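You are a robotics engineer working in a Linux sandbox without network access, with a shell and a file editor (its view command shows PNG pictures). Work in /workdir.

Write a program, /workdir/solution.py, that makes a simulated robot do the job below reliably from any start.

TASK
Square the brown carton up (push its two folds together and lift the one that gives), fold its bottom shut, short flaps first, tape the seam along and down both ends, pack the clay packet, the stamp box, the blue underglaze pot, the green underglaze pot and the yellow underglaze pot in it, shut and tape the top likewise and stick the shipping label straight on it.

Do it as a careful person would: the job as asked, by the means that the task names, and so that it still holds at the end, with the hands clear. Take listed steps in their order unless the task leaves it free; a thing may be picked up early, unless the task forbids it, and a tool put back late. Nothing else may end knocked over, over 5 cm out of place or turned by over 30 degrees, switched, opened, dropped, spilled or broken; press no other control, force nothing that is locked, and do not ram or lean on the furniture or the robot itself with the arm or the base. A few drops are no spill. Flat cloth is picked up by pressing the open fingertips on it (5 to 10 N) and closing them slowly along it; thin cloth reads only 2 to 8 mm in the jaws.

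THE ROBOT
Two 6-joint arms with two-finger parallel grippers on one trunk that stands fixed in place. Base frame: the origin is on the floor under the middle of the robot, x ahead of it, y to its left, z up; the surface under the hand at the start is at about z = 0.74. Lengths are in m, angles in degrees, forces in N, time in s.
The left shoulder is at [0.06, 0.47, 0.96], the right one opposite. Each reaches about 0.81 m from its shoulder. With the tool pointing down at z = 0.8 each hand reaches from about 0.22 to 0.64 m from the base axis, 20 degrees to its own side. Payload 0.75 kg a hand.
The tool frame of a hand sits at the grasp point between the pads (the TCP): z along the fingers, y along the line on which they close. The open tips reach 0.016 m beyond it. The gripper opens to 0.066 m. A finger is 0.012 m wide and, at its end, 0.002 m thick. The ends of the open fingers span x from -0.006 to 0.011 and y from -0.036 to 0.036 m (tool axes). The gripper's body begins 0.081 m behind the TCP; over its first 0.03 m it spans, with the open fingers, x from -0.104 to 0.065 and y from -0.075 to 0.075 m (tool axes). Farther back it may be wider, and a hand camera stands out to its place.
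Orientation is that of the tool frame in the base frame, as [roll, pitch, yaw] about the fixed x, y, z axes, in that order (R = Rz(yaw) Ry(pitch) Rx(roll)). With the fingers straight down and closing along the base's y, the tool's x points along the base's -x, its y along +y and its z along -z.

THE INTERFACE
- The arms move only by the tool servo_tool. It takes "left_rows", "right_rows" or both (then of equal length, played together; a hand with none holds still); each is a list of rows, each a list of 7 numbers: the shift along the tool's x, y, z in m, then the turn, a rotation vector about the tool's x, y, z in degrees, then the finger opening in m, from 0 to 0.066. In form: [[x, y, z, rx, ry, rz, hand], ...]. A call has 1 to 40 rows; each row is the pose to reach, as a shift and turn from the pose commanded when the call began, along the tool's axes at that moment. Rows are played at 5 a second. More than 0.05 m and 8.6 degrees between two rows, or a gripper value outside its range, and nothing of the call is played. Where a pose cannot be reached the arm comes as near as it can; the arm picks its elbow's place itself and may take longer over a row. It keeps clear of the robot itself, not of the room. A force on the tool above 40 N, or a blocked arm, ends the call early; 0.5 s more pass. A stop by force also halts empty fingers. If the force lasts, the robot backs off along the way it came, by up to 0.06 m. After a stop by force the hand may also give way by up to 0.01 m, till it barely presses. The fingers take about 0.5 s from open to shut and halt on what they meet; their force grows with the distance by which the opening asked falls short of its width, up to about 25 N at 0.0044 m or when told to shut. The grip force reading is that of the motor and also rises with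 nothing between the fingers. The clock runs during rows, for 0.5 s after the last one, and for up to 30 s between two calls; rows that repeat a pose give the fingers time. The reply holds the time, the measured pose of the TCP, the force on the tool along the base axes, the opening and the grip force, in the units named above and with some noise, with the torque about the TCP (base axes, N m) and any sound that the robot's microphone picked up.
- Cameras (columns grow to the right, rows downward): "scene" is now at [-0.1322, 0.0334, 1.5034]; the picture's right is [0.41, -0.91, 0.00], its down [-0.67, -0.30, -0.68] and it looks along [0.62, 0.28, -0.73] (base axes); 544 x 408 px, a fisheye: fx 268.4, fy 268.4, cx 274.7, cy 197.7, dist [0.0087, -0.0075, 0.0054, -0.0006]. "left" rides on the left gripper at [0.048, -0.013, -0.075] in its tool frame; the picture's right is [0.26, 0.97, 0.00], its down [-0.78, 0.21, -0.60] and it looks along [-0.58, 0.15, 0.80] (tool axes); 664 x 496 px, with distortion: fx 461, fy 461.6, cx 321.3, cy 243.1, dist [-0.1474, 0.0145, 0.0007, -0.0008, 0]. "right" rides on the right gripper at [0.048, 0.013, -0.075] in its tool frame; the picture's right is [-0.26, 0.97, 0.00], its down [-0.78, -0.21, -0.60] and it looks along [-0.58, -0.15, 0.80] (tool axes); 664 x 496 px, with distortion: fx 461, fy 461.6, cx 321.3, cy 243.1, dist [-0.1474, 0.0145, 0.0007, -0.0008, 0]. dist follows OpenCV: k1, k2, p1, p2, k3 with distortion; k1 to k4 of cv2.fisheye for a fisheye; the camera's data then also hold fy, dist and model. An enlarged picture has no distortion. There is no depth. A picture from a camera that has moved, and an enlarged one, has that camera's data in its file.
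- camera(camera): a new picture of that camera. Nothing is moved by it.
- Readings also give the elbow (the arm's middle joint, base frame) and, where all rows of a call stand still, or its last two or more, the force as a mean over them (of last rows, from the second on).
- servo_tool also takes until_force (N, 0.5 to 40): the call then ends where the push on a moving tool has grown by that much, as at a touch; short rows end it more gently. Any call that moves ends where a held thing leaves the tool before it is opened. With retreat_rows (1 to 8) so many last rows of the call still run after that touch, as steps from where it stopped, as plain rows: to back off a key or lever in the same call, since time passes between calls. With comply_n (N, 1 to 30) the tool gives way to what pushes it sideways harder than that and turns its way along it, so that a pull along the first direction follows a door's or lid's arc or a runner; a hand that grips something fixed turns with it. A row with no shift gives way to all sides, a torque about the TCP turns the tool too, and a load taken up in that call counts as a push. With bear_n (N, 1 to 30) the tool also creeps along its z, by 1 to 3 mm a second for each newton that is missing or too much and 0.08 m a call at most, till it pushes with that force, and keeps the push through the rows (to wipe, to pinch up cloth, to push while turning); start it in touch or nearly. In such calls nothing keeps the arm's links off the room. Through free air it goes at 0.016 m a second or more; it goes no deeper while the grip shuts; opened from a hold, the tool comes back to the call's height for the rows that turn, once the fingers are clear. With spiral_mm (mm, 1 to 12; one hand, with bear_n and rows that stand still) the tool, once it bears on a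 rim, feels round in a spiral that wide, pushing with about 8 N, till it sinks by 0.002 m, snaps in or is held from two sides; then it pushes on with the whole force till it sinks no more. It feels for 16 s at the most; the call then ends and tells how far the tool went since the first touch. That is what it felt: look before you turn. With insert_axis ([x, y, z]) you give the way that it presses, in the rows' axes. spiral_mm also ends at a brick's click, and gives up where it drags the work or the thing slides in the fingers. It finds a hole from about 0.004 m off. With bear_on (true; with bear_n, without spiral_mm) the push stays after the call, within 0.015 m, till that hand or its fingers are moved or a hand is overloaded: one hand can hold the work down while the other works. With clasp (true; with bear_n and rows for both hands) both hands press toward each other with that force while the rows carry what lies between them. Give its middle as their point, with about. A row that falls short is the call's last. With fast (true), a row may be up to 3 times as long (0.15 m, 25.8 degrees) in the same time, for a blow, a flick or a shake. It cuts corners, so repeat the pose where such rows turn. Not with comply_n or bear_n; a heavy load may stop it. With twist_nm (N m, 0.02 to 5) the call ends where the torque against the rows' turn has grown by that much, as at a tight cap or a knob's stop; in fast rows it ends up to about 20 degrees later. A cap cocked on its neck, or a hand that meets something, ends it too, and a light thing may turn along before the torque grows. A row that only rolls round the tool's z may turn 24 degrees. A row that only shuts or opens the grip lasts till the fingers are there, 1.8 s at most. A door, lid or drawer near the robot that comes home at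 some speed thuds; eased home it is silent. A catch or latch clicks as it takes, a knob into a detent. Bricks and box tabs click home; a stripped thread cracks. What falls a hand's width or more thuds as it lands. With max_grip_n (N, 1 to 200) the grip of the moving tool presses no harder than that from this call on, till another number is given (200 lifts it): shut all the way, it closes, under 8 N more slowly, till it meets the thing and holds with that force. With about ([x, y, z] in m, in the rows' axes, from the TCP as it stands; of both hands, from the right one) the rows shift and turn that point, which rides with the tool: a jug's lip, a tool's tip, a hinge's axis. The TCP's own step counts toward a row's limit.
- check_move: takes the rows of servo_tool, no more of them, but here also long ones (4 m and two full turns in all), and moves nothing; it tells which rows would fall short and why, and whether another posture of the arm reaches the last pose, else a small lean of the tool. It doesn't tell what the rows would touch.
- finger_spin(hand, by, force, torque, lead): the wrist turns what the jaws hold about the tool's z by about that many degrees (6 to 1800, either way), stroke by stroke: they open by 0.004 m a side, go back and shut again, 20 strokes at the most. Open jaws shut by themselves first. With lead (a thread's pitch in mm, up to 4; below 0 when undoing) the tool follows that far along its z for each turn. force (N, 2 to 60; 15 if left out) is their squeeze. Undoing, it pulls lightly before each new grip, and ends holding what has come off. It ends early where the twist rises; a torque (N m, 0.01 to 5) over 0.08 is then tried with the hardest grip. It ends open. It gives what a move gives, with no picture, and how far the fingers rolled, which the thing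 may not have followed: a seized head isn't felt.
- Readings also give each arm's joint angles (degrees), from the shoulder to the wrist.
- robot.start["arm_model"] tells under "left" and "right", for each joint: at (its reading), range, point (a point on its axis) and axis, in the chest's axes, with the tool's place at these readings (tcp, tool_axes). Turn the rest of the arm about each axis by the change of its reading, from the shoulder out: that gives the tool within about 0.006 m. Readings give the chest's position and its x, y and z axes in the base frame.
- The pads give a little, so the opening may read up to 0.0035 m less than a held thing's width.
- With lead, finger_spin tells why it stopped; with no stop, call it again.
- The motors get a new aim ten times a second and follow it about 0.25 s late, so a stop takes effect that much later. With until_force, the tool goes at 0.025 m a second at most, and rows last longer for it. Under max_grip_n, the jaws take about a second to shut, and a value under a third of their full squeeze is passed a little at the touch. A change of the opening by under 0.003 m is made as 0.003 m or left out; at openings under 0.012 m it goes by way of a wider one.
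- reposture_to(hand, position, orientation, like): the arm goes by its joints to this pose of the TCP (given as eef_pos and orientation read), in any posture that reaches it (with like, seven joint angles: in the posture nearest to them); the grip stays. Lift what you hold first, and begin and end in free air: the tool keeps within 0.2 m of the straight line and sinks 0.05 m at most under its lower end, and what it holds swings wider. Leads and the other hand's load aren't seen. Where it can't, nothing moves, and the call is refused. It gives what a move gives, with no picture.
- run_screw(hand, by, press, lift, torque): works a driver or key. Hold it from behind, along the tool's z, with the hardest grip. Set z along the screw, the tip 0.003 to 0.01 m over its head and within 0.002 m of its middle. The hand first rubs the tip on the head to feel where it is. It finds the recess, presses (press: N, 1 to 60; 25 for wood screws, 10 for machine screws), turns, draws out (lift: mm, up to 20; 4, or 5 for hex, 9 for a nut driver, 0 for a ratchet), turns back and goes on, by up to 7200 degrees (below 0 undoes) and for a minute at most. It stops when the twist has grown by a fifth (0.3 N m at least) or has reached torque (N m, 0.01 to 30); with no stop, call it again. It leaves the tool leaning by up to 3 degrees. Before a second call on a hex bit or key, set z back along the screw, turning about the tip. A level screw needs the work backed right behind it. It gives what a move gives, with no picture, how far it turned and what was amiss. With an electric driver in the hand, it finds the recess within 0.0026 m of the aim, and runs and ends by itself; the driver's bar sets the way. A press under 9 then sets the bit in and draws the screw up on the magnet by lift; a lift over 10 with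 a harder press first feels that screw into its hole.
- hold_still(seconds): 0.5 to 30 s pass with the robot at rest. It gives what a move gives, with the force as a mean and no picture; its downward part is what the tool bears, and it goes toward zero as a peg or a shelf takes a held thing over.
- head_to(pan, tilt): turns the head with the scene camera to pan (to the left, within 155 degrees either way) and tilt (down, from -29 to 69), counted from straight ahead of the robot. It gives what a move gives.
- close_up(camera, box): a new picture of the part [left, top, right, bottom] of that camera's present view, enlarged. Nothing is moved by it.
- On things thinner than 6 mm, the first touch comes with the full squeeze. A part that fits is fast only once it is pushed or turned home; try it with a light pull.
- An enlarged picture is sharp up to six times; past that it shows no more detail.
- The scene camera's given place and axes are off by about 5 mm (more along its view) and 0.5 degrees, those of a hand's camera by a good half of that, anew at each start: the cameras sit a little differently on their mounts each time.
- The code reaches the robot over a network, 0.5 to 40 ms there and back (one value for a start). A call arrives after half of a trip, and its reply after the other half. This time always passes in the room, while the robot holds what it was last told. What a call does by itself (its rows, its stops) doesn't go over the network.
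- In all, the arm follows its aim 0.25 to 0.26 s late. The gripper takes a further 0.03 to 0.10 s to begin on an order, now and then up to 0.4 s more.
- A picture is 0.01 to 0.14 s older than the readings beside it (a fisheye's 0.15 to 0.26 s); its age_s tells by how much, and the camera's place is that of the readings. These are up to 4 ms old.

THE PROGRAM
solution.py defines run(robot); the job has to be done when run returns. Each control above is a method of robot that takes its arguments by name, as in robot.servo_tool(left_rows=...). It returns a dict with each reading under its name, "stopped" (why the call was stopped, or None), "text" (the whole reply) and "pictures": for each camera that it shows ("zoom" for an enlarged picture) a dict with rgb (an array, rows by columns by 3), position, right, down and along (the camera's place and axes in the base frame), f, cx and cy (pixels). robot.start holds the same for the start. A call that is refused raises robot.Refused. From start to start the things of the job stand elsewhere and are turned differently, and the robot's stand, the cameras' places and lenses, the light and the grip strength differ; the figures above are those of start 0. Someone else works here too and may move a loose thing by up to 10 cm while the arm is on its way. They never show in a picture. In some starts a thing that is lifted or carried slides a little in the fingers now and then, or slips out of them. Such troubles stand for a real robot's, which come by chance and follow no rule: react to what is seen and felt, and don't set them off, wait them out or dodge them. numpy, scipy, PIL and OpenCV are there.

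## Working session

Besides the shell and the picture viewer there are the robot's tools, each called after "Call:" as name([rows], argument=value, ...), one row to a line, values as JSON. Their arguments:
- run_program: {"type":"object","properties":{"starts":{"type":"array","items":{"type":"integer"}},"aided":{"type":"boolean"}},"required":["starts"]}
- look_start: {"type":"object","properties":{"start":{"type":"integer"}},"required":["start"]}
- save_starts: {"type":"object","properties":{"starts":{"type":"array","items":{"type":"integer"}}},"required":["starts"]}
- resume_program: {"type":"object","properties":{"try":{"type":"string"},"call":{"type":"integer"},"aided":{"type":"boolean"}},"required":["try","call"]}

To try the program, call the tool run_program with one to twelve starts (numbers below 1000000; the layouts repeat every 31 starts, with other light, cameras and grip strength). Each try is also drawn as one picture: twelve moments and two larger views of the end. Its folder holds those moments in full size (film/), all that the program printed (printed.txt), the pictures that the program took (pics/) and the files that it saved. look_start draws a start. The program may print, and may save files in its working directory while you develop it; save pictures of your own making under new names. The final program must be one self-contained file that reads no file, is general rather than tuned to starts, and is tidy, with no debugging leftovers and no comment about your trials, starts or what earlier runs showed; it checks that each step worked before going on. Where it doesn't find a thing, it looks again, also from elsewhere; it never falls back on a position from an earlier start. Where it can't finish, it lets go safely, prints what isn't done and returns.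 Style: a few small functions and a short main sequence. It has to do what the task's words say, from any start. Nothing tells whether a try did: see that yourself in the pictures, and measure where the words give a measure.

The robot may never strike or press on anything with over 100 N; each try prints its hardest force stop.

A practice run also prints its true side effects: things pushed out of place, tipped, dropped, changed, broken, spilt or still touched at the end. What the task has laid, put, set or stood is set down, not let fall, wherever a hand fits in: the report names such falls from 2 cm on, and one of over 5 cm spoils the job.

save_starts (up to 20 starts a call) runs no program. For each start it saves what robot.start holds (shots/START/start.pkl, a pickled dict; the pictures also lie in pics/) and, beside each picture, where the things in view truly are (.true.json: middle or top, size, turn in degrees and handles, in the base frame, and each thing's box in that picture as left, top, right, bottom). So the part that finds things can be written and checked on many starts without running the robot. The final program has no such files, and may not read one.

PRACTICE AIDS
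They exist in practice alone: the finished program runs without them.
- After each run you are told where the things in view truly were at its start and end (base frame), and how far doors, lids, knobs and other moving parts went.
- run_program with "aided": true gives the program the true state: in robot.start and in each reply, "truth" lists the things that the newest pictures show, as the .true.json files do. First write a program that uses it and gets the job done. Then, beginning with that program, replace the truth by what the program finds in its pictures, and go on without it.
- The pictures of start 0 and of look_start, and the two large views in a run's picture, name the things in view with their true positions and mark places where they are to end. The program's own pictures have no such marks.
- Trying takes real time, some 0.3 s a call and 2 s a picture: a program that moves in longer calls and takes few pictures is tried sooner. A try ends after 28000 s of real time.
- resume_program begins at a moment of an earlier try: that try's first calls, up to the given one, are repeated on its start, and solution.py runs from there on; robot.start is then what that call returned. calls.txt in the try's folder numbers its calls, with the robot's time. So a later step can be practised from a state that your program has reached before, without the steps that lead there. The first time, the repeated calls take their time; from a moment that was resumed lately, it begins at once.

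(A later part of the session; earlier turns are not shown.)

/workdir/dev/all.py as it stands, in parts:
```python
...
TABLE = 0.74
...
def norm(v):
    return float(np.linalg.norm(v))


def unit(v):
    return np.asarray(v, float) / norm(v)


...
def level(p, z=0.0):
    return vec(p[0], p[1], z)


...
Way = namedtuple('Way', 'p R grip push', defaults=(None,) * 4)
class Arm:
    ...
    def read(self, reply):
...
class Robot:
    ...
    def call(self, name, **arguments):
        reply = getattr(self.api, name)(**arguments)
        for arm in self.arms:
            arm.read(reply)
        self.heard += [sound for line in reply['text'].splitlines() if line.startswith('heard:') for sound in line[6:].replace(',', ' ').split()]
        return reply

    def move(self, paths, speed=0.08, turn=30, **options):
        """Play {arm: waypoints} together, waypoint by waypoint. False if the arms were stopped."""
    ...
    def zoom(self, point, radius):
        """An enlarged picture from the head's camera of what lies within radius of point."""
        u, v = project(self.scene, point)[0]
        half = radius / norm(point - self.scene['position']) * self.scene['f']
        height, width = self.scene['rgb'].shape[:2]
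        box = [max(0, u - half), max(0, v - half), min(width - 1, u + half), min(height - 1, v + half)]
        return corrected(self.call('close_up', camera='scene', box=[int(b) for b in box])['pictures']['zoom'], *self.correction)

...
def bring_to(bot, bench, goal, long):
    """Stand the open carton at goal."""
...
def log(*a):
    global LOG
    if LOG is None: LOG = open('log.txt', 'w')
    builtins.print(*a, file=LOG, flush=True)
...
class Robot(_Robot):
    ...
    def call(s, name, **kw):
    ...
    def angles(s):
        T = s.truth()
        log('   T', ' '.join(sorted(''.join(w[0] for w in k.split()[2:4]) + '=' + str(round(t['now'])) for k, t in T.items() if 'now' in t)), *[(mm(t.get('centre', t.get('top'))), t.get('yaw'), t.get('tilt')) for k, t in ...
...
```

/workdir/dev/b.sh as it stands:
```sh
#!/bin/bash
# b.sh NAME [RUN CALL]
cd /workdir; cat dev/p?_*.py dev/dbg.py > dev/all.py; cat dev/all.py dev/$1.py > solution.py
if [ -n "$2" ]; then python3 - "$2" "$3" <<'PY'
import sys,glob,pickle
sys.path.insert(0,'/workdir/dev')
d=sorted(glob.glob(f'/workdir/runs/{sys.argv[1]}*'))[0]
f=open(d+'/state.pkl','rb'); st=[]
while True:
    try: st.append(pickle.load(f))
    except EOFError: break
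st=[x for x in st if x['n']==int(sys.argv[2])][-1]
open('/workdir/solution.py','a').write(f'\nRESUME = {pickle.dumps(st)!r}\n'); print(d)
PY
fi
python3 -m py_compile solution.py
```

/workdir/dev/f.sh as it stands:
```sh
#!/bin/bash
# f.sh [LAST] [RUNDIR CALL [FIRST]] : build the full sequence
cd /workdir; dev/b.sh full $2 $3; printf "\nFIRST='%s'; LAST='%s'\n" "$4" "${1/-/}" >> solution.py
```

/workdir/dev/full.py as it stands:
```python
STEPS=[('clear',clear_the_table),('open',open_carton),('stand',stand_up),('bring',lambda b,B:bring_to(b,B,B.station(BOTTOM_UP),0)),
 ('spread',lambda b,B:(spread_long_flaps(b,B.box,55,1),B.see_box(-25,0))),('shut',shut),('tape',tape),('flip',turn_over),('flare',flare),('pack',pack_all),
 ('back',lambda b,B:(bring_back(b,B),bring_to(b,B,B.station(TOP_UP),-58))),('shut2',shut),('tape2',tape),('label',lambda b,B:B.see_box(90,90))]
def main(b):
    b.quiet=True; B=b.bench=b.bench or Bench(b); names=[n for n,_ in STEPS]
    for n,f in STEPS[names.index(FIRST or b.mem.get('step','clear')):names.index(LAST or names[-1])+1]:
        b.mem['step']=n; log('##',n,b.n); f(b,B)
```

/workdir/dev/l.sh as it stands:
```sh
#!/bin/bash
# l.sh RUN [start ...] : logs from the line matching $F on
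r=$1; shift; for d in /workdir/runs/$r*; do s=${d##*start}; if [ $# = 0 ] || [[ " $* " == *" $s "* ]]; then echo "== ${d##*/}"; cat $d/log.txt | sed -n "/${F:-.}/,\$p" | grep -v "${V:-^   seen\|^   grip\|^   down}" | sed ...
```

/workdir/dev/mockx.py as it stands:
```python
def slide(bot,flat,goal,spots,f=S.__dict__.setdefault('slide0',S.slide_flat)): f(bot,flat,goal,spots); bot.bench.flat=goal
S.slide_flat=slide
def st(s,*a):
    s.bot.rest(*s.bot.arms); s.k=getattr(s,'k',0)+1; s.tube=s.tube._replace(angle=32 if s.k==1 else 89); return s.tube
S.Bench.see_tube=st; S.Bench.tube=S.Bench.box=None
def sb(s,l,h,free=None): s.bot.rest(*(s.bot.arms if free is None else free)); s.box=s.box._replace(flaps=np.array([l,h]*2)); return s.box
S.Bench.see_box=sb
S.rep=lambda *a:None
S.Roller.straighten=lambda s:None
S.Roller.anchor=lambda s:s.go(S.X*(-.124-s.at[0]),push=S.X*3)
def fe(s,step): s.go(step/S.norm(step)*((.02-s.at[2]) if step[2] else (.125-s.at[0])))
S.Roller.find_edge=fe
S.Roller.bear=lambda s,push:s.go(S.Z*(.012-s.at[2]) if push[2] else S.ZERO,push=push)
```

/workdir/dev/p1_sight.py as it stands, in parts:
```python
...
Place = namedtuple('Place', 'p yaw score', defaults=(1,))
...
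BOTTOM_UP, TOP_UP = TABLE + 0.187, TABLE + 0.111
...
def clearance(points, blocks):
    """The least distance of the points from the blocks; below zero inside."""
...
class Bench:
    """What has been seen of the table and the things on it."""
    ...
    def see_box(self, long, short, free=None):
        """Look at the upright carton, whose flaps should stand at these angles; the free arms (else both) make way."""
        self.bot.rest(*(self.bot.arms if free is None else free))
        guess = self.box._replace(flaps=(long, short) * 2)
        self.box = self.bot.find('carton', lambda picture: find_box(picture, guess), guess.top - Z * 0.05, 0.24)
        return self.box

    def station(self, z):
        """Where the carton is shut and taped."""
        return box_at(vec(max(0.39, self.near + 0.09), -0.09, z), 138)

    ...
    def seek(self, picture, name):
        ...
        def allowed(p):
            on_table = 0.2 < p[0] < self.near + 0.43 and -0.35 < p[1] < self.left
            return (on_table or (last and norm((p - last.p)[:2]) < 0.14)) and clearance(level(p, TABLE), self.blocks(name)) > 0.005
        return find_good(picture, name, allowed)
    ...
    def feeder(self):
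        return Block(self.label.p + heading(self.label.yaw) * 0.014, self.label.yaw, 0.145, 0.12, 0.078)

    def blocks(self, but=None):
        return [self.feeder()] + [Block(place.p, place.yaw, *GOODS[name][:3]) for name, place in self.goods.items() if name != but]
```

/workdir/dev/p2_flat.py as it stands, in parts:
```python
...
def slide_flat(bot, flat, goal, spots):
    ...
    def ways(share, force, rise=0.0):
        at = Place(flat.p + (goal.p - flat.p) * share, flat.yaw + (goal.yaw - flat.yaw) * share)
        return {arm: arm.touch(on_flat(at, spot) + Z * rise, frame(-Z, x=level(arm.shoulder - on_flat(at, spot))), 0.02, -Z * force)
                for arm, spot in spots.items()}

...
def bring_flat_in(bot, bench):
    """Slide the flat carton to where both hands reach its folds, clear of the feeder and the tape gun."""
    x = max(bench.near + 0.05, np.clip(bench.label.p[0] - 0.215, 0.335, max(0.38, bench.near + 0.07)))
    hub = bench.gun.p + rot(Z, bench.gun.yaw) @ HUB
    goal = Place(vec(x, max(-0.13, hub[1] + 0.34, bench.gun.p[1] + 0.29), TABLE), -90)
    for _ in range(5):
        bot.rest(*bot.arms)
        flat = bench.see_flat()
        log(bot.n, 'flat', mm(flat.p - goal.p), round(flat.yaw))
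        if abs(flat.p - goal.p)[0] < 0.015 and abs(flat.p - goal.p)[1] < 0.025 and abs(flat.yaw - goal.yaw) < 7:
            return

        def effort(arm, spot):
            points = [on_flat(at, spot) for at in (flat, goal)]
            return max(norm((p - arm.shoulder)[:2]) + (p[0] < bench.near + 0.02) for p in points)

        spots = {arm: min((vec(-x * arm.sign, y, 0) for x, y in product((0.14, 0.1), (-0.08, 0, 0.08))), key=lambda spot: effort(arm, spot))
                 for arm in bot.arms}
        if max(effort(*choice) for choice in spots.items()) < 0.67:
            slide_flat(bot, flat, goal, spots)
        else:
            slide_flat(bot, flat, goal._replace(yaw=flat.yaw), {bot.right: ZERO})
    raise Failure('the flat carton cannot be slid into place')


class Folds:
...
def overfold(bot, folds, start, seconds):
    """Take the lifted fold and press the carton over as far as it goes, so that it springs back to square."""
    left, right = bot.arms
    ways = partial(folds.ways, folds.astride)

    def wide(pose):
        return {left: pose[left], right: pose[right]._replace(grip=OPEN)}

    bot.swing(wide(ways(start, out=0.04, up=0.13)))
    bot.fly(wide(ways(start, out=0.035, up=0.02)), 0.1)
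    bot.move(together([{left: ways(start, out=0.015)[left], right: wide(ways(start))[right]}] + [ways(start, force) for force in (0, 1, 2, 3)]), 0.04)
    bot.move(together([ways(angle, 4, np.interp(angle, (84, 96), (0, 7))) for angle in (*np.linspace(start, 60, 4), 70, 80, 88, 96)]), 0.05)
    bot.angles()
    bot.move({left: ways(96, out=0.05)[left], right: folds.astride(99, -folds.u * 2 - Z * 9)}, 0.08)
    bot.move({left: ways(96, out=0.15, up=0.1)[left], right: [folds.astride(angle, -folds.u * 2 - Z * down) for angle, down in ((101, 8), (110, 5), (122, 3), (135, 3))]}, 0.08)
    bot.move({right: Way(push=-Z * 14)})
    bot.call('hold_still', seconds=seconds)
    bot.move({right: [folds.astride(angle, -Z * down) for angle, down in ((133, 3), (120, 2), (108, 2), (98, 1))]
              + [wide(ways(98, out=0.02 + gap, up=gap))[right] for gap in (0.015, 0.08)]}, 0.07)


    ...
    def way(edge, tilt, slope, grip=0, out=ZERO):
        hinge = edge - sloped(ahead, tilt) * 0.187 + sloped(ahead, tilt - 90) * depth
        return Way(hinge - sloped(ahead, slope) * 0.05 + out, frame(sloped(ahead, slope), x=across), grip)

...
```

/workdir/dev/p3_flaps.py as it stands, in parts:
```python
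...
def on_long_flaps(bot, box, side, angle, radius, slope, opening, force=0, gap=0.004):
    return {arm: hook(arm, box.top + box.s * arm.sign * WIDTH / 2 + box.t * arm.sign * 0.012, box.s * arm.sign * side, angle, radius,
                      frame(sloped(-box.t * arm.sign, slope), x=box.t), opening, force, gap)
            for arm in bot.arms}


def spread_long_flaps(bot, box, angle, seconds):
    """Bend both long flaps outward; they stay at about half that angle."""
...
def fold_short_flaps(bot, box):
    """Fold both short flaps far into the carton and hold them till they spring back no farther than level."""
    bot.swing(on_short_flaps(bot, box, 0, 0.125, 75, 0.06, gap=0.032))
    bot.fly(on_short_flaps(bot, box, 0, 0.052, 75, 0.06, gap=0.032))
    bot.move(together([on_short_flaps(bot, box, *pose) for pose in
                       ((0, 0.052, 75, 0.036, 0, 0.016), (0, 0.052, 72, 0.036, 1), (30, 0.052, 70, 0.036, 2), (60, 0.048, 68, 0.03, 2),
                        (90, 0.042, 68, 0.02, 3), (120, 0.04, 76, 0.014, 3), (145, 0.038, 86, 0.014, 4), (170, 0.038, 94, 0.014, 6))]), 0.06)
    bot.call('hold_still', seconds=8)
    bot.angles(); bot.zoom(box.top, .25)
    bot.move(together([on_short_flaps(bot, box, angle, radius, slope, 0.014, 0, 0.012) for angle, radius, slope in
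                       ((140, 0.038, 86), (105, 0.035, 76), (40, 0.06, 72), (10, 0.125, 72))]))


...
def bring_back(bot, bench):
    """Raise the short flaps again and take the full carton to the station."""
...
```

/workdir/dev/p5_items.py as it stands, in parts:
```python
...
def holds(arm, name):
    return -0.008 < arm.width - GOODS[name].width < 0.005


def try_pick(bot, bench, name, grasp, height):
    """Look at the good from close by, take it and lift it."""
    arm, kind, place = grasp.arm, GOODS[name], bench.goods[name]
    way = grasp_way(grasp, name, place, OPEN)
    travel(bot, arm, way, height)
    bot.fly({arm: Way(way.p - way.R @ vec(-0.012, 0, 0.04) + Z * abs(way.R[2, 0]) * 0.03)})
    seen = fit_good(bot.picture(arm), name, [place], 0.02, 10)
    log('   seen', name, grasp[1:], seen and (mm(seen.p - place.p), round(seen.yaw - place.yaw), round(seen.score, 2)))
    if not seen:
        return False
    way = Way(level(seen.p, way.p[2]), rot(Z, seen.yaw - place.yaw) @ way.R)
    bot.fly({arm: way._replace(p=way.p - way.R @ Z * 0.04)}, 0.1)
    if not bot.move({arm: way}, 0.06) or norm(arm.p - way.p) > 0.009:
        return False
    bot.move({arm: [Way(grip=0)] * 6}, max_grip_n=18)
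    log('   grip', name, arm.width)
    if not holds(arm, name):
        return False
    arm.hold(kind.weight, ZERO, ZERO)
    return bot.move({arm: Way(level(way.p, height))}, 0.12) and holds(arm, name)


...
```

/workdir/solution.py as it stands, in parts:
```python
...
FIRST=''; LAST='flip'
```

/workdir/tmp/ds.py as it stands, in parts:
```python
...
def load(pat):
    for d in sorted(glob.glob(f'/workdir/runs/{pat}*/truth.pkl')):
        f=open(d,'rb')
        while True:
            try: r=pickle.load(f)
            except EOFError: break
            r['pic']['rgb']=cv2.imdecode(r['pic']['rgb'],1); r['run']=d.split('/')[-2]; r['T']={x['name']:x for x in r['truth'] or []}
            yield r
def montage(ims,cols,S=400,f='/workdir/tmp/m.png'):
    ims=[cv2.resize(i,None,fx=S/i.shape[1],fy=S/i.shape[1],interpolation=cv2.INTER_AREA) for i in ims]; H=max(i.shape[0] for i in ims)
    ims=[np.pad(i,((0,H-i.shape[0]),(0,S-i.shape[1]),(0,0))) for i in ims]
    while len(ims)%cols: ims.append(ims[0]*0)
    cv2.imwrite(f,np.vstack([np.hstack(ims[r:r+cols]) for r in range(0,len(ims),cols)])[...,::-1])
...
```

View /workdir/tmp/m.png

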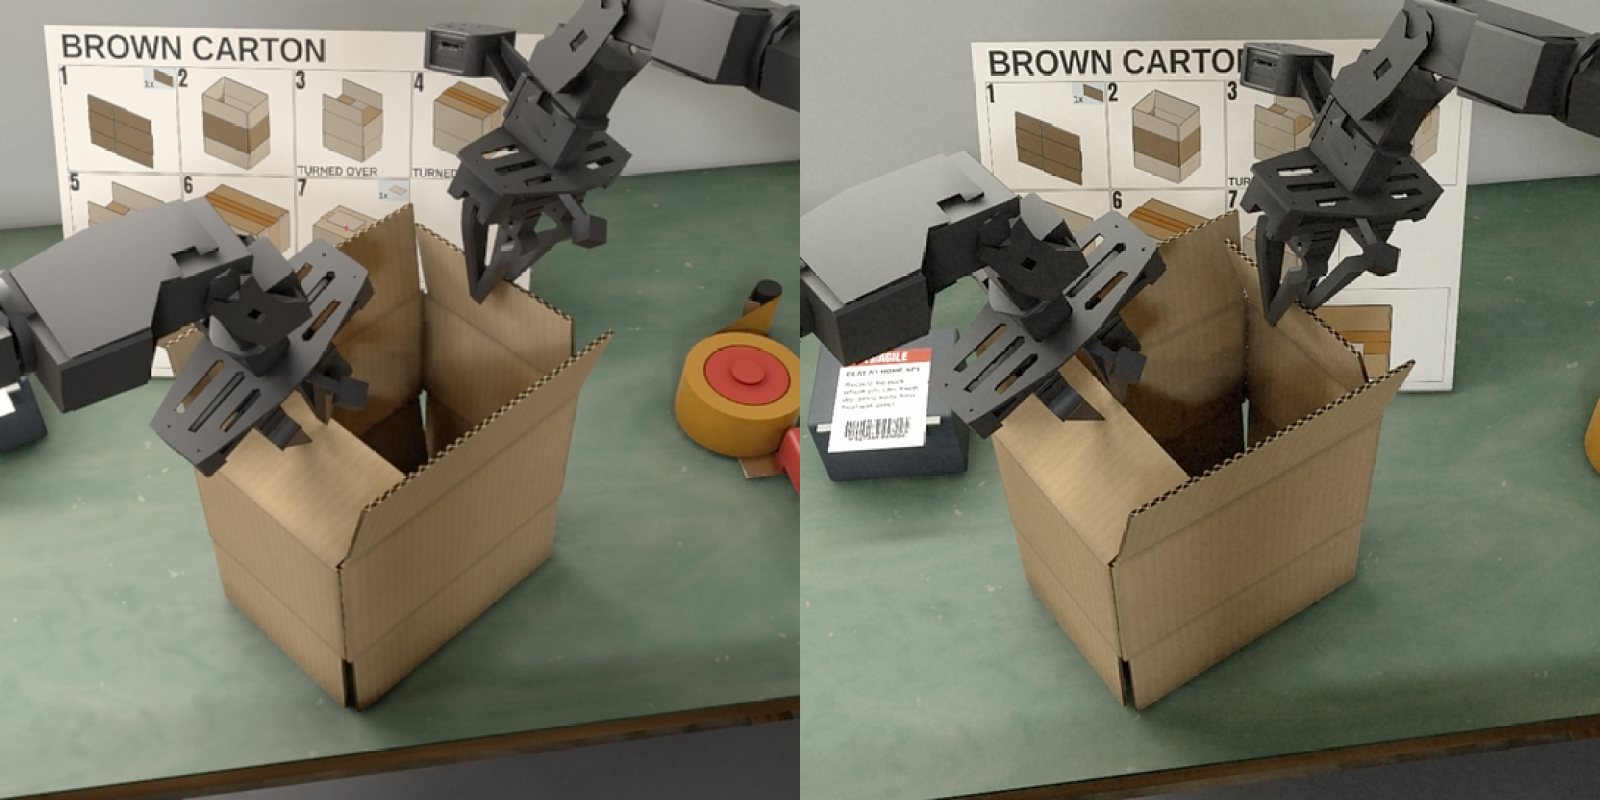

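```bash
cd /workdir
python3 - <<'E'
s=open('dev/p3_flaps.py').read()
s=s.replace('''((0, 0.052, 75, 0.036, 0, 0.016), (0, 0.052, 72, 0.036, 1), (30, 0.052, 70, 0.036, 2), (60, 0.048, 68, 0.03, 2),
                        (90, 0.042, 68, 0.02, 3), (120,''','''((0, 0.054, 72, 0.046, 0, 0.018), (0, 0.054, 70, 0.046, 1), (30, 0.054, 64, 0.046, 2), (55, 0.054, 60, 0.046, 2),
                        (75, 0.052, 60, 0.044, 2), (92, 0.046, 64, 0.02, 3), (120,''')
s=s.replace("box.t * arm.sign * 0.012, box.s","box.t * arm.sign * (0.012 if side < 0 else -0.004), box.s")
s=s.replace("    bot.call('hold_still', seconds=seconds)\n    bot.angles()\n","    bot.call('hold_still', seconds=seconds)\n    bot.angles(); log('  ', *bot.arms); bot.zoom(box.top, .25)\n")
open('dev/p3_flaps.py','w').write(s)
s=open('dev/p2_flat.py').read()
s=s.replace("x = max(bench.near + 0.05, np.clip(bench.label.p[0] - 0.215, 0.335, max(0.38, bench.near + 0.07)))","x = max(bench.near + 0.035, np.clip(bench.label.p[0] - 0.225, 0.33, max(0.38, bench.near + 0.07)))")
s=s.replace("abs(flat.p - goal.p)[0] < 0.015","abs(flat.p - goal.p)[0] < 0.01")
s=s.replace("        at = Place(flat.p + (goal.p - flat.p) * share,","        at = Place(flat.p + (goal.p - flat.p + unit(goal.p - flat.p) * 0.007) * share,")
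open('dev/p2_flat.py','w').write(s)
s=open('dev/p1_sight.py').read()
s=s.replace("clearance(level(p, TABLE), self.blocks(name)) > 0.005","clearance(level(p, TABLE), self.blocks(name)[1:]) > 0.005 and norm(p - level(self.feeder().p, p[2])) > 0.055")
open('dev/p1_sight.py','w').write(s)
s=open('dev/p5_items.py').read()
s=s.replace("return bot.move({arm: Way(level(way.p, height))}, 0.12) and holds(arm, name)","drawn = way.p - way.R @ Z * 0.04\n    return bot.move({arm: [Way(drawn), Way(level(drawn, height))]}, 0.12) and holds(arm, name)")
s=s.replace("    if not bot.move({arm: way}, 0.06) or norm(arm.p - way.p) > 0.009:\n","    if not bot.move({arm: way}, 0.06) or norm(arm.p - way.p) > 0.009:\n        log('   off', arm)\n")
open('dev/p5_items.py','w').write(s)
open('dev/full.py','w').write('''STEPS=[('clear',clear_the_table),('open',open_carton),('stand',stand_up),('spread',lambda b,B:spread_long_flaps(b,B.see_box(0,0),55,1)),
 ('bring',lambda b,B:bring_to(b,B,B.station(BOTTOM_UP),-25)),('shut',shut),('tape',tape),('flip',turn_over),('flare',flare),('pack',pack_all),
 ('back',lambda b,B:(bring_back(b,B),bring_to(b,B,B.station(TOP_UP),-58))),('shut2',shut),('tape2',tape),('label',lambda b,B:B.see_box(90,90))]
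def main(b):
    b.quiet=True; B=b.bench=b.bench or Bench(b); names=[n for n,_ in STEPS]
    for n,f in STEPS[names.index(FIRST or b.mem.get('step','clear')):names.index(LAST or names[-1])+1]:
        b.mem['step']=n; log('##',n,b.n); f(b,B)
''')
E
dev/f.sh flip; python3 dev/mock.py all | grep '!\|FAIL' | cut -c1-250
```

```text
0 112s FAILURE a pose is out of reach [('main', 1613), ('open_carton', 887), ('bring_flat_in', 807), ('slide', 1), ('slide_flat', 782), ('swing', 269)]
2 115s FAILURE a pose is out of reach [('main', 1613), ('open_carton', 887), ('bring_flat_in', 807), ('slide', 1), ('slide_flat', 782), ('swing', 269)]
4 110s FAILURE a pose is out of reach [('main', 1613), ('open_carton', 887), ('bring_flat_in', 807), ('slide', 1), ('slide_flat', 782), ('swing', 269)]
12 137s FAILURE a pose is out of reach [('main', 1613), ('open_carton', 887), ('bring_flat_in', 807), ('slide', 1), ('slide_flat', 782), ('swing', 269)]
18 144s FAILURE a pose is out of reach [('main', 1613), ('open_carton', 887), ('bring_flat_in', 807), ('slide', 1), ('slide_flat', 782), ('swing', 269)]
/workdir/solution.py:30: RuntimeWarning: invalid value encountered in divide
  return np.asarray(v, float) / norm(v)
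```

```bash
cd /workdir; sed -i 's/goal.p - flat.p + unit(goal.p - flat.p) \* 0.007) \* share/goal.p - flat.p + np.clip((goal.p - flat.p) \/ 2, -0.006, 0.006)) * share/' dev/p2_flat.py; dev/f.sh flip; python3 dev/mock.py 0,2,4,12,18 | cut -c1-250
```

```text
0 387s
2 387s
4 382s
12 414s
18 417s
```

Call:
run_program(starts=[7,12,5,16], aided=true)

```text
start 7: the program ran to its end; ended at 318 s after 144 calls; force stops 1, the hardest at 40 N; side effects: carton front bottom is still touched; carton back bottom is still touched; picture: runs/078_start7/film.png
truly, at the start (base frame, m): brown carton middle [0.389, -0.075, 0.742], turned -76.0 degrees; clay packet middle [0.453, 0.282, 0.759], turned 64.0 degrees; brown carton inside top [0.341, -0.086, 0.818], turned -76.0 degrees; stamp box middle [0.468, 0.152, 0.756], turned 127.0 degrees; blue underglaze pot middle [0.366, 0.25, 0.763], turned 90.0 degrees; green underglaze pot middle [0.338, 0.158, 0.763], turned 139.0 degrees; yellow underglaze pot middle [0.325, 0.318, 0.763], turned -26.0 degrees; shipping label middle [0.59, 0.271, 0.815], turned -68.0 degrees; brown carton left bottom flap middle [0.294, -0.061, 0.748], turned to 0.0 degrees (shut 90.0, open 0.0); brown carton left wall middle [0.381, -0.04, 0.748], turned to 2.0 degrees (shut 90.0, open 0.0); brown carton front bottom flap middle [0.298, -0.097, 0.742], turned to 0.0 degrees (shut 90.0, open 0.0); brown carton left top flap middle [0.468, -0.019, 0.748], turned to 0.0 degrees (shut 90.0, open 0.0); brown carton back wall middle [0.424, -0.22, 0.751], turned to 178.0 degrees (shut 90.0, open 0.0); brown carton back bottom flap middle [0.333, -0.242, 0.751], turned to 0.0 degrees (shut 90.0, open 0.0); brown carton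 front top flap middle [0.48, -0.053, 0.742], turned to 0.0 degrees (shut 90.0, open 0.0); brown carton back top flap middle [0.515, -0.198, 0.751], turned to 0.0 degrees (shut 90.0, open 0.0)
truly, at the end (base frame, m): brown carton middle [0.35, -0.177, 0.871], turned -28.0 degrees; clay packet middle [0.272, 0.449, 0.759], turned 88.0 degrees; brown carton inside top [0.385, -0.109, 0.921], turned -28.0 degrees; stamp box middle [0.375, 0.449, 0.756], turned 88.0 degrees; blue underglaze pot middle [0.332, 0.538, 0.763], turned 90.0 degrees; green underglaze pot middle [0.394, 0.539, 0.763], turned 139.0 degrees; yellow underglaze pot middle [0.273, 0.539, 0.763], turned -26.0 degrees; shipping label middle [0.59, 0.271, 0.815], turned -68.0 degrees; brown carton back bottom flap middle [0.42, -0.057, 0.962], turned to 22.7 degrees (shut 90.0, open 0.0); brown carton front bottom flap middle [0.367, -0.144, 0.927], turned to 90.4 degrees (shut 90.0, open 0.0); brown carton right bottom flap middle [0.454, -0.144, 0.919], turned to 96.2 degrees (shut 90.0, open 0.0); brown carton back wall middle [0.427, -0.044, 0.871], turned to 92.4 degrees (shut 90.0, open 0.0); brown carton left bottom flap middle [0.322, -0.078, 0.921], turned to 93.4 degrees (shut 90.0, open 0.0); brown carton right wall middle [0.487, -0.163, 0.871], turned to 87.7 degrees (shut 90.0, open 0.0); brown carton left wall middle [0.289, -0.058, 0.871], turned to 87.7 degrees (shut 90.0, open 0.0); brown carton back top flap middle [0.428, -0.042, 0.778], turned to -3.8 degrees (shut 90.0, open 0.0)
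truly, parts that move: brown carton left bottom flap turns from 90 (shut) to 0 (open) degrees: 0 at the start, -3.7 to 155 on the way, 93.4 at the end; brown carton left wall turns from 90 (shut) to 0 (open) degrees: 2 at the start, 2 to 135 on the way, 87.7 at the end; brown carton front bottom flap turns from 90 (shut) to 0 (open) degrees: 0 at the start, -37.7 to 90.4 on the way, 90.4 at the end; brown carton left top flap turns from 90 (shut) to 0 (open) degrees: 0 at the start, 0 to 0 on the way, -0 at the end; brown carton back wall turns from 90 (shut) to 0 (open) degrees: 178 at the start, 45 to 178 on the way, 92.4 at the end; brown carton back bottom flap turns from 90 (shut) to 0 (open) degrees: 0 at the start, -14.4 to 23.1 on the way, 22.7 at the end; brown carton front top flap turns from 90 (shut) to 0 (open) degrees: 0 at the start, -0.1 to 0.8 on the way, -0.1 at the end; brown carton back top flap turns from 90 (shut) to 0 (open) degrees: 0 at the start, -4.4 to 4.8 on the way, -3.8 at the end

start 12: the program ran to its end; ended at 227 s after 126 calls; force stops 0; side effects: none; picture: runs/078_start12/film.png
truly, at the start (base frame, m): brown carton middle [0.484, -0.243, 0.742], turned -64.0 degrees; clay packet middle [0.481, 0.167, 0.759], turned 13.0 degrees; brown carton inside top [0.439, -0.265, 0.818], turned -64.0 degrees; stamp box middle [0.433, 0.038, 0.756], turned 73.0 degrees; blue underglaze pot middle [0.4, 0.151, 0.763], turned 177.0 degrees; green underglaze pot middle [0.613, 0.151, 0.763], turned 28.0 degrees; yellow underglaze pot middle [0.489, -0.061, 0.763], turned -2.0 degrees; shipping label middle [0.582, 0.003, 0.815], turned -91.0 degrees; brown carton left bottom flap middle [0.388, -0.251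, 0.748], turned to 0.0 degrees (shut 90.0, open 0.0); brown carton front bottom flap middle [0.4, -0.284, 0.742], turned to 0.0 degrees (shut 90.0, open 0.0); brown carton left wall middle [0.469, -0.211, 0.748], turned to 2.0 degrees (shut 90.0, open 0.0); brown carton back bottom flap middle [0.465, -0.419, 0.751], turned to 0.0 degrees (shut 90.0, open 0.0); brown carton back wall middle [0.549, -0.378, 0.751], turned to 178.0 degrees (shut 90.0, open 0.0); brown carton left top flap middle [0.55, -0.172, 0.748], turned to 0.0 degrees (shut 90.0, open 0.0); brown carton front top flap middle [0.568, -0.202, 0.742], turned to 0.0 degrees (shut 90.0, open 0.0); label feeder middle [0.608, 0.002, 0.777], turned -91.0 degrees
truly, at the end (base frame, m): brown carton middle [0.319, -0.089, 0.742], turned -34.0 degrees; clay packet middle [0.36, 0.542, 0.759], turned 97.0 degrees; brown carton inside top [0.291, -0.13, 0.818], turned -34.0 degrees; stamp box middle [0.458, 0.541, 0.756], turned 97.0 degrees; blue underglaze pot middle [0.273, 0.54, 0.763], turned 177.0 degrees; green underglaze pot middle [0.336, 0.455, 0.763], turned 61.0 degrees; yellow underglaze pot middle [0.277, 0.451, 0.763], turned -1.0 degrees; shipping label middle [0.582, 0.003, 0.815], turned -91.0 degrees; brown carton back wall middle [0.443, -0.173, 0.751], turned to 178.0 degrees (shut 90.0, open 0.0); brown carton left wall middle [0.29, -0.069, 0.748], turned to 2.0 degrees (shut 90.0, open 0.0); brown carton back bottom flap middle [0.39, -0.251, 0.751], turned to 0.0 degrees (shut 90.0, open 0.0); brown carton back top flap middle [0.495, -0.096, 0.751], turned to 0.0 degrees (shut 90.0, open 0.0); brown carton front bottom flap middle [0.266, -0.166, 0.742], turned to 0.1 degrees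 (shut 90.0, open 0.0); brown carton front top flap middle [0.372, -0.011, 0.742], turned to 0.1 degrees (shut 90.0, open 0.0); brown carton left bottom flap middle [0.239, -0.143, 0.748], turned to 0.0 degrees (shut 90.0, open 0.0); brown carton left top flap middle [0.34, 0.005, 0.748], turned to 0.0 degrees (shut 90.0, open 0.0)
truly, parts that move: brown carton left bottom flap turns from 90 (shut) to 0 (open) degrees: 0 at the start, 0 to 0 on the way, 0 at the end; brown carton front bottom flap turns from 90 (shut) to 0 (open) degrees: 0 at the start, 0 to 0.1 on the way, 0.1 at the end; brown carton left wall turns from 90 (shut) to 0 (open) degrees: 2 at the start, 2 to 2 on the way, 2 at the end; brown carton back bottom flap turns from 90 (shut) to 0 (open) degrees: 0 at the start, 0 to 0 on the way, 0 at the end; brown carton back wall turns from 90 (shut) to 0 (open) degrees: 178 at the start, 178 to 178 on the way, 178 at the end; brown carton left top flap turns from 90 (shut) to 0 (open) degrees: 0 at the start, 0 to 0 on the way, 0 at the end; brown carton front top flap turns from 90 (shut) to 0 (open) degrees: 0 at the start, 0 to 0.1 on the way, 0.1 at the end; brown carton back top flap turns from 90 (shut) to 0 (open) degrees: 0 at the start, 0 to 0 on the way, 0 at the end

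start 5: the program ran to its end; ended at 330 s after 153 calls; force stops 0; side effects: carton back is still touched; carton front bottom is still touched; carton back bottom is still touched; picture: runs/078_start5/film.png
truly, at the start (base frame, m): clay packet middle [0.54, 0.319, 0.759], turned -61.0 degrees; brown carton inside top [0.339, -0.114, 0.818], turned -81.0 degrees; stamp box middle [0.465, 0.139, 0.756], turned -99.0 degrees; blue underglaze pot middle [0.369, 0.176, 0.763], turned -87.0 degrees; green underglaze pot middle [0.318, 0.311, 0.763], turned 55.0 degrees; yellow underglaze pot middle [0.404, 0.058, 0.763], turned -6.0 degrees; shipping label middle [0.574, 0.175, 0.815], turned -92.0 degrees; brown carton left bottom flap middle [0.294, -0.086, 0.748], turned to 0.0 degrees (shut 90.0, open 0.0); brown carton front bottom flap middle [0.295, -0.121, 0.742], turned to 0.0 degrees (shut 90.0, open 0.0); brown carton left wall middle [0.382, -0.071, 0.748], turned to 2.0 degrees (shut 90.0, open 0.0); brown carton back bottom flap middle [0.32, -0.269, 0.751], turned to 0.0 degrees (shut 90.0, open 0.0); brown carton back wall middle [0.412, -0.254, 0.751], turned to 178.0 degrees (shut 90.0, open 0.0); brown carton left top flap middle [0.471, -0.057, 0.748], turned to 0.0 degrees (shut 90.0, open 0.0); brown carton front top flap middle [0.481, -0.091, 0.742], turned to 0.0 degrees (shut 90.0, open 0.0); brown carton back top flap middle [0.505, -0.239, 0.751], turned to 0.0 degrees (shut 90.0, open 0.0); label feeder middle [0.6, 0.174, 0.777], turned -92.0 degrees
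truly, at the end (base frame, m): brown carton middle [0.348, -0.154, 0.87], turned -33.0 degrees; clay packet middle [0.411, 0.537, 0.759], turned -90.0 degrees; brown carton inside top [0.389, -0.09, 0.92], turned -33.0 degrees; stamp box middle [0.274, 0.452, 0.756], turned -89.0 degrees; blue underglaze pot middle [0.337, 0.538, 0.763], turned -86.0 degrees; green underglaze pot middle [0.277, 0.536, 0.763], turned 54.0 degrees; yellow underglaze pot middle [0.359, 0.451, 0.763], turned -7.0 degrees; shipping label middle [0.574, 0.175, 0.815], turned -92.0 degrees; brown carton front bottom flap middle [0.368, -0.122, 0.926], turned to 90.5 degrees (shut 90.0, open 0.0); brown carton back bottom flap middle [0.428, -0.042, 0.961], turned to 24.8 degrees (shut 90.0, open 0.0); brown carton right bottom flap middle [0.455, -0.13, 0.919], turned to 95.6 degrees (shut 90.0, open 0.0); brown carton back wall middle [0.437, -0.029, 0.871], turned to 92.6 degrees (shut 90.0, open 0.0); brown carton left bottom flap middle [0.329, -0.053, 0.918], turned to 96.2 degrees (shut 90.0, open 0.0); brown carton right wall middle [0.486, -0.152, 0.871], turned to 87.4 degrees (shut 90.0, open 0.0); brown carton left wall middle [0.298, -0.031, 0.871], turned to 87.4 degrees (shut 90.0, open 0.0); brown carton back top flap middle [0.439, -0.026, 0.778], turned to -4.6 degrees (shut 90.0, open 0.0)
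truly, parts that move: brown carton left bottom flap turns from 90 (shut) to 0 (open) degrees: 0 at the start, -0.6 to 159.4 on the way, 96.2 at the end; brown carton front bottom flap turns from 90 (shut) to 0 (open) degrees: 0 at the start, -48.2 to 90.5 on the way, 90.5 at the end; brown carton left wall turns from 90 (shut) to 0 (open) degrees: 2 at the start, 2 to 135 on the way, 87.4 at the end; brown carton back bottom flap turns from 90 (shut) to 0 (open) degrees: 0 at the start, -15.2 to 24.8 on the way, 24.8 at the end; brown carton back wall turns from 90 (shut) to 0 (open) degrees: 178 at the start, 45 to 178 on the way, 92.6 at the end; brown carton left top flap turns from 90 (shut) to 0 (open) degrees: 0 at the start, 0 to 0 on the way, -0 at the end; brown carton front top flap turns from 90 (shut) to 0 (open) degrees: 0 at the start, -0.2 to 0.5 on the way, -0.2 at the end; brown carton back top flap turns from 90 (shut) to 0 (open) degrees: 0 at the start, -4.6 to 3 on the way, -4.6 at the end

start 16: the program ran to its end; ended at 443 s after 209 calls; force stops 1, the hardest at 40 N; side effects: carton back bottom is still touched; carton front bottom is still touched; tape gun is still touched; picture: runs/078_start16/film.png
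truly, at the start (base frame, m): brown carton middle [0.425, -0.203, 0.742], turned -90.0 degrees; clay packet middle [0.43, 0.107, 0.759], turned -86.0 degrees; brown carton inside top [0.375, -0.203, 0.818], turned -90.0 degrees; stamp box middle [0.405, 0.03, 0.756], turned -80.0 degrees; blue underglaze pot middle [0.304, 0.032, 0.763], turned -177.0 degrees; green underglaze pot middle [0.509, 0.168, 0.763], turned -177.0 degrees; yellow underglaze pot middle [0.377, 0.204, 0.763], turned -97.0 degrees; shipping label middle [0.585, 0.042, 0.815], turned -90.0 degrees; brown carton left bottom flap middle [0.335, -0.168, 0.748], turned to 0.0 degrees (shut 90.0, open 0.0); brown carton left wall middle [0.425, -0.168, 0.748], turned to 2.0 degrees (shut 90.0, open 0.0); brown carton front bottom flap middle [0.331, -0.203, 0.742], turned to 0.0 degrees (shut 90.0, open 0.0); brown carton left top flap middle [0.515, -0.168, 0.748], turned to 0.0 degrees (shut 90.0, open 0.0); brown carton back bottom flap middle [0.331, -0.353, 0.751], turned to 0.0 degrees (shut 90.0, open 0.0); brown carton back wall middle [0.425, -0.353, 0.751], turned to 178.0 degrees (shut 90.0, open 0.0); brown carton front top flap middle [0.519, -0.203, 0.742], turned to 0.0 degrees (shut 90.0, open 0.0); label feeder middle [0.611, 0.042, 0.777], turned -90.0 degrees
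truly, at the end (base frame, m): brown carton middle [0.344, -0.155, 0.872], turned -31.0 degrees; clay packet middle [0.272, 0.451, 0.759], turned -89.0 degrees; brown carton inside top [0.383, -0.088, 0.921], turned -31.0 degrees; stamp box middle [0.267, 0.36, 0.756], turned -89.0 degrees; blue underglaze pot middle [0.331, 0.542, 0.763], turned -176.0 degrees; green underglaze pot middle [0.354, 0.451, 0.763], turned -175.0 degrees; yellow underglaze pot middle [0.274, 0.543, 0.763], turned -97.0 degrees; shipping label middle [0.585, 0.042, 0.815], turned -90.0 degrees; brown carton left bottom flap middle [0.319, -0.05, 0.92], turned to 95.7 degrees (shut 90.0, open 0.0); brown carton left wall middle [0.286, -0.031, 0.871], turned to 90.5 degrees (shut 90.0, open 0.0); brown carton back bottom flap middle [0.401, -0.054, 0.927], turned to 90.6 degrees (shut 90.0, open 0.0); red tape gun middle [0.535, -0.184, 1.003], turned 104.0 degrees; brown carton front bottom flap middle [0.363, -0.122, 0.927], turned to 90.2 degrees (shut 90.0, open 0.0); brown carton right bottom flap middle [0.446, -0.126, 0.919], turned to 97.4 degrees (shut 90.0, open 0.0); brown carton left top flap middle [0.287, -0.031, 0.781], turned to 0.0 degrees (shut 90.0, open 0.0); brown carton right wall middle [0.479, -0.145, 0.872], turned to 90.5 degrees (shut 90.0, open 0.0)
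truly, parts that move: brown carton left bottom flap turns from 90 (shut) to 0 (open) degrees: 0 at the start, -1.9 to 155.5 on the way, 95.7 at the end; brown carton left wall turns from 90 (shut) to 0 (open) degrees: 2 at the start, 2 to 135 on the way, 90.5 at the end; brown carton front bottom flap turns from 90 (shut) to 0 (open) degrees: 0 at the start, -19.9 to 90.7 on the way, 90.2 at the end; brown carton left top flap turns from 90 (shut) to 0 (open) degrees: 0 at the start, 0 to 0 on the way, 0 at the end; brown carton back bottom flap turns from 90 (shut) to 0 (open) degrees: 0 at the start, -48.6 to 90.7 on the way, 90.6 at the end; brown carton back wall turns from 90 (shut) to 0 (open) degrees: 178 at the start, 45 to 178 on the way, 89.5 at the end; brown carton front top flap turns from 90 (shut) to 0 (open) degrees: 0 at the start, -4 to 3.5 on the way, -2.1 at the end; brown carton back top flap turns from 90 (shut) to 0 (open) degrees: 0 at the start, 0 to 2.6 on the way, 1.6 at the end
```

```bash
cd /workdir; F='## open' W=150 N=60 V='score\|^   seen\|^   grip\|^   down' dev/l.sh 078
```

```text
== 078_start12
## open 91
94 flat 142,-181,0 -64
101 flat 6,-2,0 -35
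108 flat 6,-2,0 -35
115 flat 5,-2,0 -35
122 flat 5,-2,0 -35
FAILURE the flat carton cannot be slid into place [('main', 1613), ('open_carton', 887), ('bring_flat_in', 810)]
== 078_start16
## open 80
83 flat 67,-148,0 -90
90 flat 6,4,0 -77
97 flat 3,-9,0 -90
   ! 100 open_carton>lift_fold stopped in row 4 (right hand): the force on the tool passed its limit at 40 N 
100 L p363,90,754 e0,0,0 r0,0,0 f1,-1,1 w0 | R p364,-354,765 e0,0,0 r0,0,0 f-1,-1,3 w50 |
108 tube 358,-24,740 -87,2
109 flat 2,30,0 -88
116 flat 7,-1,0 -91
127 tube 368,-42,740 -90,39
   T bw=92 lw=88 ('385,-33,742', -89.0, 0) ('335,-34,819', -89.0, None)
139 tube 383,-48,740 -87,92 err 0,-1 0,1
## stand 139
   T bb=-15 bw=92 fb=1 lw=88 rw=88 ('239,-56,804', -88.0, 26) ('227,-57,895', -88.0, None)
## spread 146
148 box 405,-48,927 97 skew -5 err 2,0 0,0 11,0,2,-1 
   T bb=-49 bw=100 fb=-20 ft=4 lw=80 rw=80 ('324,-60,871', -82.0, 90) ('400,-49,921', -82.0, None)
   L p526,-48,975 e-15,-14,7 r-1,1,-1 f-8,2,6 w47 | R p288,-65,981 e22,-7,11 r1,-2,-3 f10,0,9 w47 |
## bring 154
156 box 401,-55,927 101 skew -9 err 3,0 0,0 -26,-1,-5,-2 
163 box 387,-95,927 137 skew 0 -26,-2,-5,0 fb=-7
## shut 163
   T bb=-23 bw=91 lb=156 lw=89 rb=162 rw=89 ('331,-150,872', -42.0, 90) ('382,-93,921', -42.0, None)
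171 box 384,-96,927 138 skew -1 err 0,0 1,0 -27,100,-5,93 fb=-7 rb=98
   T bb=91 bw=91 fb=91 ft=-4 lb=95 lw=89 rb=97 rw=89 ('352,-149,871', -30.0, 90) ('390,-82,921', -30.0, None)
177 box 392,-84,927 150 skew 0 err 2,-1 0,1 96,90,89,94 bb=91 fb=91 ft=-4 lb=95 rb=97
## tape 180
   gun 386,-627,769 10 0,0,0 0
   gun grip R p419,-620,765 e-2,1,-2 r0,0,0 f-1,-1,2 w23 |
191 box 387,-86,927 150 skew 0 err 0,-1 -1,-1 97,96,90,92 bb=91 fb=90 lb=96 rb=98
straighten 47 44
-70,0,50 100 true -79,3,37 be 97 read -71,2,50 w 0.0216 l:113,0,-60 lb=96 rb=98
   ! no IK 196 right 2 561,-183,1169 d 0.608 tape>roll_tape>go
-160,0,50 104 true -129,7,39 be 99 read -119,1,45 w 0.0216 l:113,0,-60 lb=96 rb=98
   ! no IK 197 right 0 599,-204,1147 d 0.623 tape>roll_tape>go
-160,0,-40 108 true -128,-1,-59 be 103 read -122,1,-43 w 0.0216 l:113,0,-60 lb=96 rb=97
-154,0,-40 108 true -123,1,-60 be 103 read -116,4,-43 w 0.0217 l:113,0,-60 lb=96 rb=97
-148,0,-40 108 true -123,-1,-60 be 102 read -114,3,-43 w 0.0217 l:113,0,-60 lb=96 rb=97
-142,0,-40 108 true -124,2,-61 be 100 read -111,3,-42 w 0.0218 l:113,0,-60 lb=96 rb=97
-136,0,-40 108 true -124,1,-61 be 99 read -107,2,-41 w 0.0221 l:113,0,-60 lb=96 rb=97
-130,0,-40 108 true -123,3,-64 be 98 read -103,2,-42 w 0.0223 l:113,0,-60 lb=96 rb=97
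-124,0,-40 108 true -123,4,-65 be 96 read -99,2,-42 w 0.0227 l:113,0,-60 lb=96 rb=97
-118,0,-40 108 true -122,3,-66 be 95 read -94,1,-43 w 0.023 l:113,0,-60 lb=96 rb=97
-112,0,-40 108 true -123,1,-67 be 94 read -93,0,-43 w 0.023 l:113,-2,-60 lb=96 rb=97
-106,0,-40 108 true -123,0,-67 be 93 read -91,-1,-43 w 0.0232 l:113,-2,-60 lb=96 rb=97
-100,0,-40 108 true -122,1,-67 be 93 read -91,-1,-43 w 0.0232 l:114,-1,-60 lb=96 rb=97
-94,0,-40 108 true -123,-2,-67 be 92 read -90,-2,-43 w 0.0233 l:114,-2,-60 lb=96 rb=97
-88,0,-40 108 true -121,-3,-67 be 92 read -88,-3,-43 w 0.0235 l:115,-3,-60 lb=96 rb=97
FAILURE the tape does not take [('main', 1613), ('tape', 1294), ('roll_tape', 1253), ('anchor', 1229)]
== 078_start5
## open 76
79 flat 54,-48,0 -81
86 flat 3,5,0 -86
97 tube 341,-38,740 -86,41 err -6,-1 0,5
   T bw=79 lw=101 ('347,-50,744', -87.0, 1) ('297,-54,821', -87.0, None)
109 tube 346,-48,740 -87,90 err -1,4 0,-1
## stand 109
   T bb=-14 bw=91 lw=89 rw=89 ('206,-52,814', -89.0, 33) ('205,-52,906', -89.0, None)
## spread 116
118 box 385,-42,927 91 skew -2 err 1,-2 0,-2 4,1,1,0 
   T bb=-15 bt=3 bw=97 fb=-48 lw=83 rw=83 ('326,-50,871', -86.0, 90) ('402,-44,921', -86.0, None)
   L p506,-51,982 e-15,-14,14 r-1,0,-1 f-8,3,11 w47 | R p266,-53,976 e21,-8,6 r1,-1,-3 f9,2,4 w47 |
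## bring 124
126 box 398,-44,927 89 skew 0 err -2,1 0,0 -7,1,-20,0 fb=-23
133 box 397,-81,927 135 skew 2 err 0,1 2,-1 -3,1,-22,1 fb=-23
## shut 133
   T bb=-3 bw=88 lb=159 lw=92 rb=158 rw=92 ('340,-134,871', -47.0, 90) ('396,-82,921', -47.0, None)
141 box 394,-83,927 134 skew 1 err -1,2 0,-1 -6,97,-20,95 fb=-23 rb=96
   T bb=25 bt=-5 bw=93 fb=90 lb=96 lw=87 rb=96 rw=87 ('348,-154,870', -33.0, 90) ('389,-90,920', -33.0, None)
FAILURE the carton is not to be seen [('main', 1613), ('shut', 1110), ('see_box', 1602), ('see_box', 733), ('find', 316)]
== 078_start7
## open 67
70 flat 44,-74,0 -77
77 flat 2,-7,0 -89
   ! 81 open_carton>lift_fold stopped in row 4 (right hand): the force on the tool passed its limit at 40 N 
81 L p359,123,758 e0,0,0 r0,0,0 f2,-3,1 w0 | R p375,-279,756 e0,0,0 r0,0,0 f3,1,-2 w50 |
88 tube 356,11,740 -87,33 err -7,-2 1,5
   T bw=82 lw=98 ('363,4,743', -88.0, 1) ('313,2,820', -88.0, None)
100 tube 361,-5,740 -88,92 err -1,0 0,0
## stand 100
   T bb=-12 bw=95 lw=85 rw=85 ('215,0,809', -90.0, 32) ('214,1,900', -90.0, None)
## spread 107
109 box 384,4,927 92 skew -2 err 1,0 0,0 5,0,1,-1 
   T bb=-14 bt=5 bw=94 fb=-38 lw=86 rw=86 ('320,-4,871', -89.0, 90) ('397,-3,921', -89.0, None)
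   L p502,-7,976 e-20,-17,7 r-1,1,-2 f-9,2,10 w47 | R p268,-7,980 e25,-6,9 r1,-2,-3 f10,3,3 w47 |
## bring 115
117 box 394,2,927 87 skew 2 err 0,1 0,0 -5,-1,-14,0 
124 box 392,-89,927 135 skew 0 err 0,0 -1,-1 -3,0,-15,0 fb=-17
## shut 124
   T bb=-2 bw=91 lb=155 lw=89 rb=160 rw=89 ('339,-143,871', -44.0, 90) ('392,-88,921', -44.0, None)
132 box 392,-92,927 137 skew -1 err 0,1 0,-1 -4,99,-14,94 fb=-17 rb=96
   T bb=23 bt=-4 bw=92 fb=90 lb=93 lw=88 rb=96 rw=88 ('349,-177,871', -28.0, 90) ('385,-110,921', -28.0, None)
FAILURE the carton is not to be seen [('main', 1613), ('shut', 1110), ('see_box', 1602), ('see_box', 733), ('find', 316)]
```

```bash
cd /workdir; python3 - <<'E'
import sys; sys.path.insert(0,'tmp')
from ds import *
g=lambda r:np.clip((r['pic']['rgb']/255)**.7*255,0,255).astype(np.uint8)
ims=[g(r) for p,ns in(('078_start7',(113,114,137,138)),('078_start5',(122,123,146,147)),('078_start16',(152,153,176,177))) for r in load(p) if r['n'] in ns and not r['tag']]
montage(ims[0::2]+ims[1::2],3,620)
E
```

```text
(no output)
```

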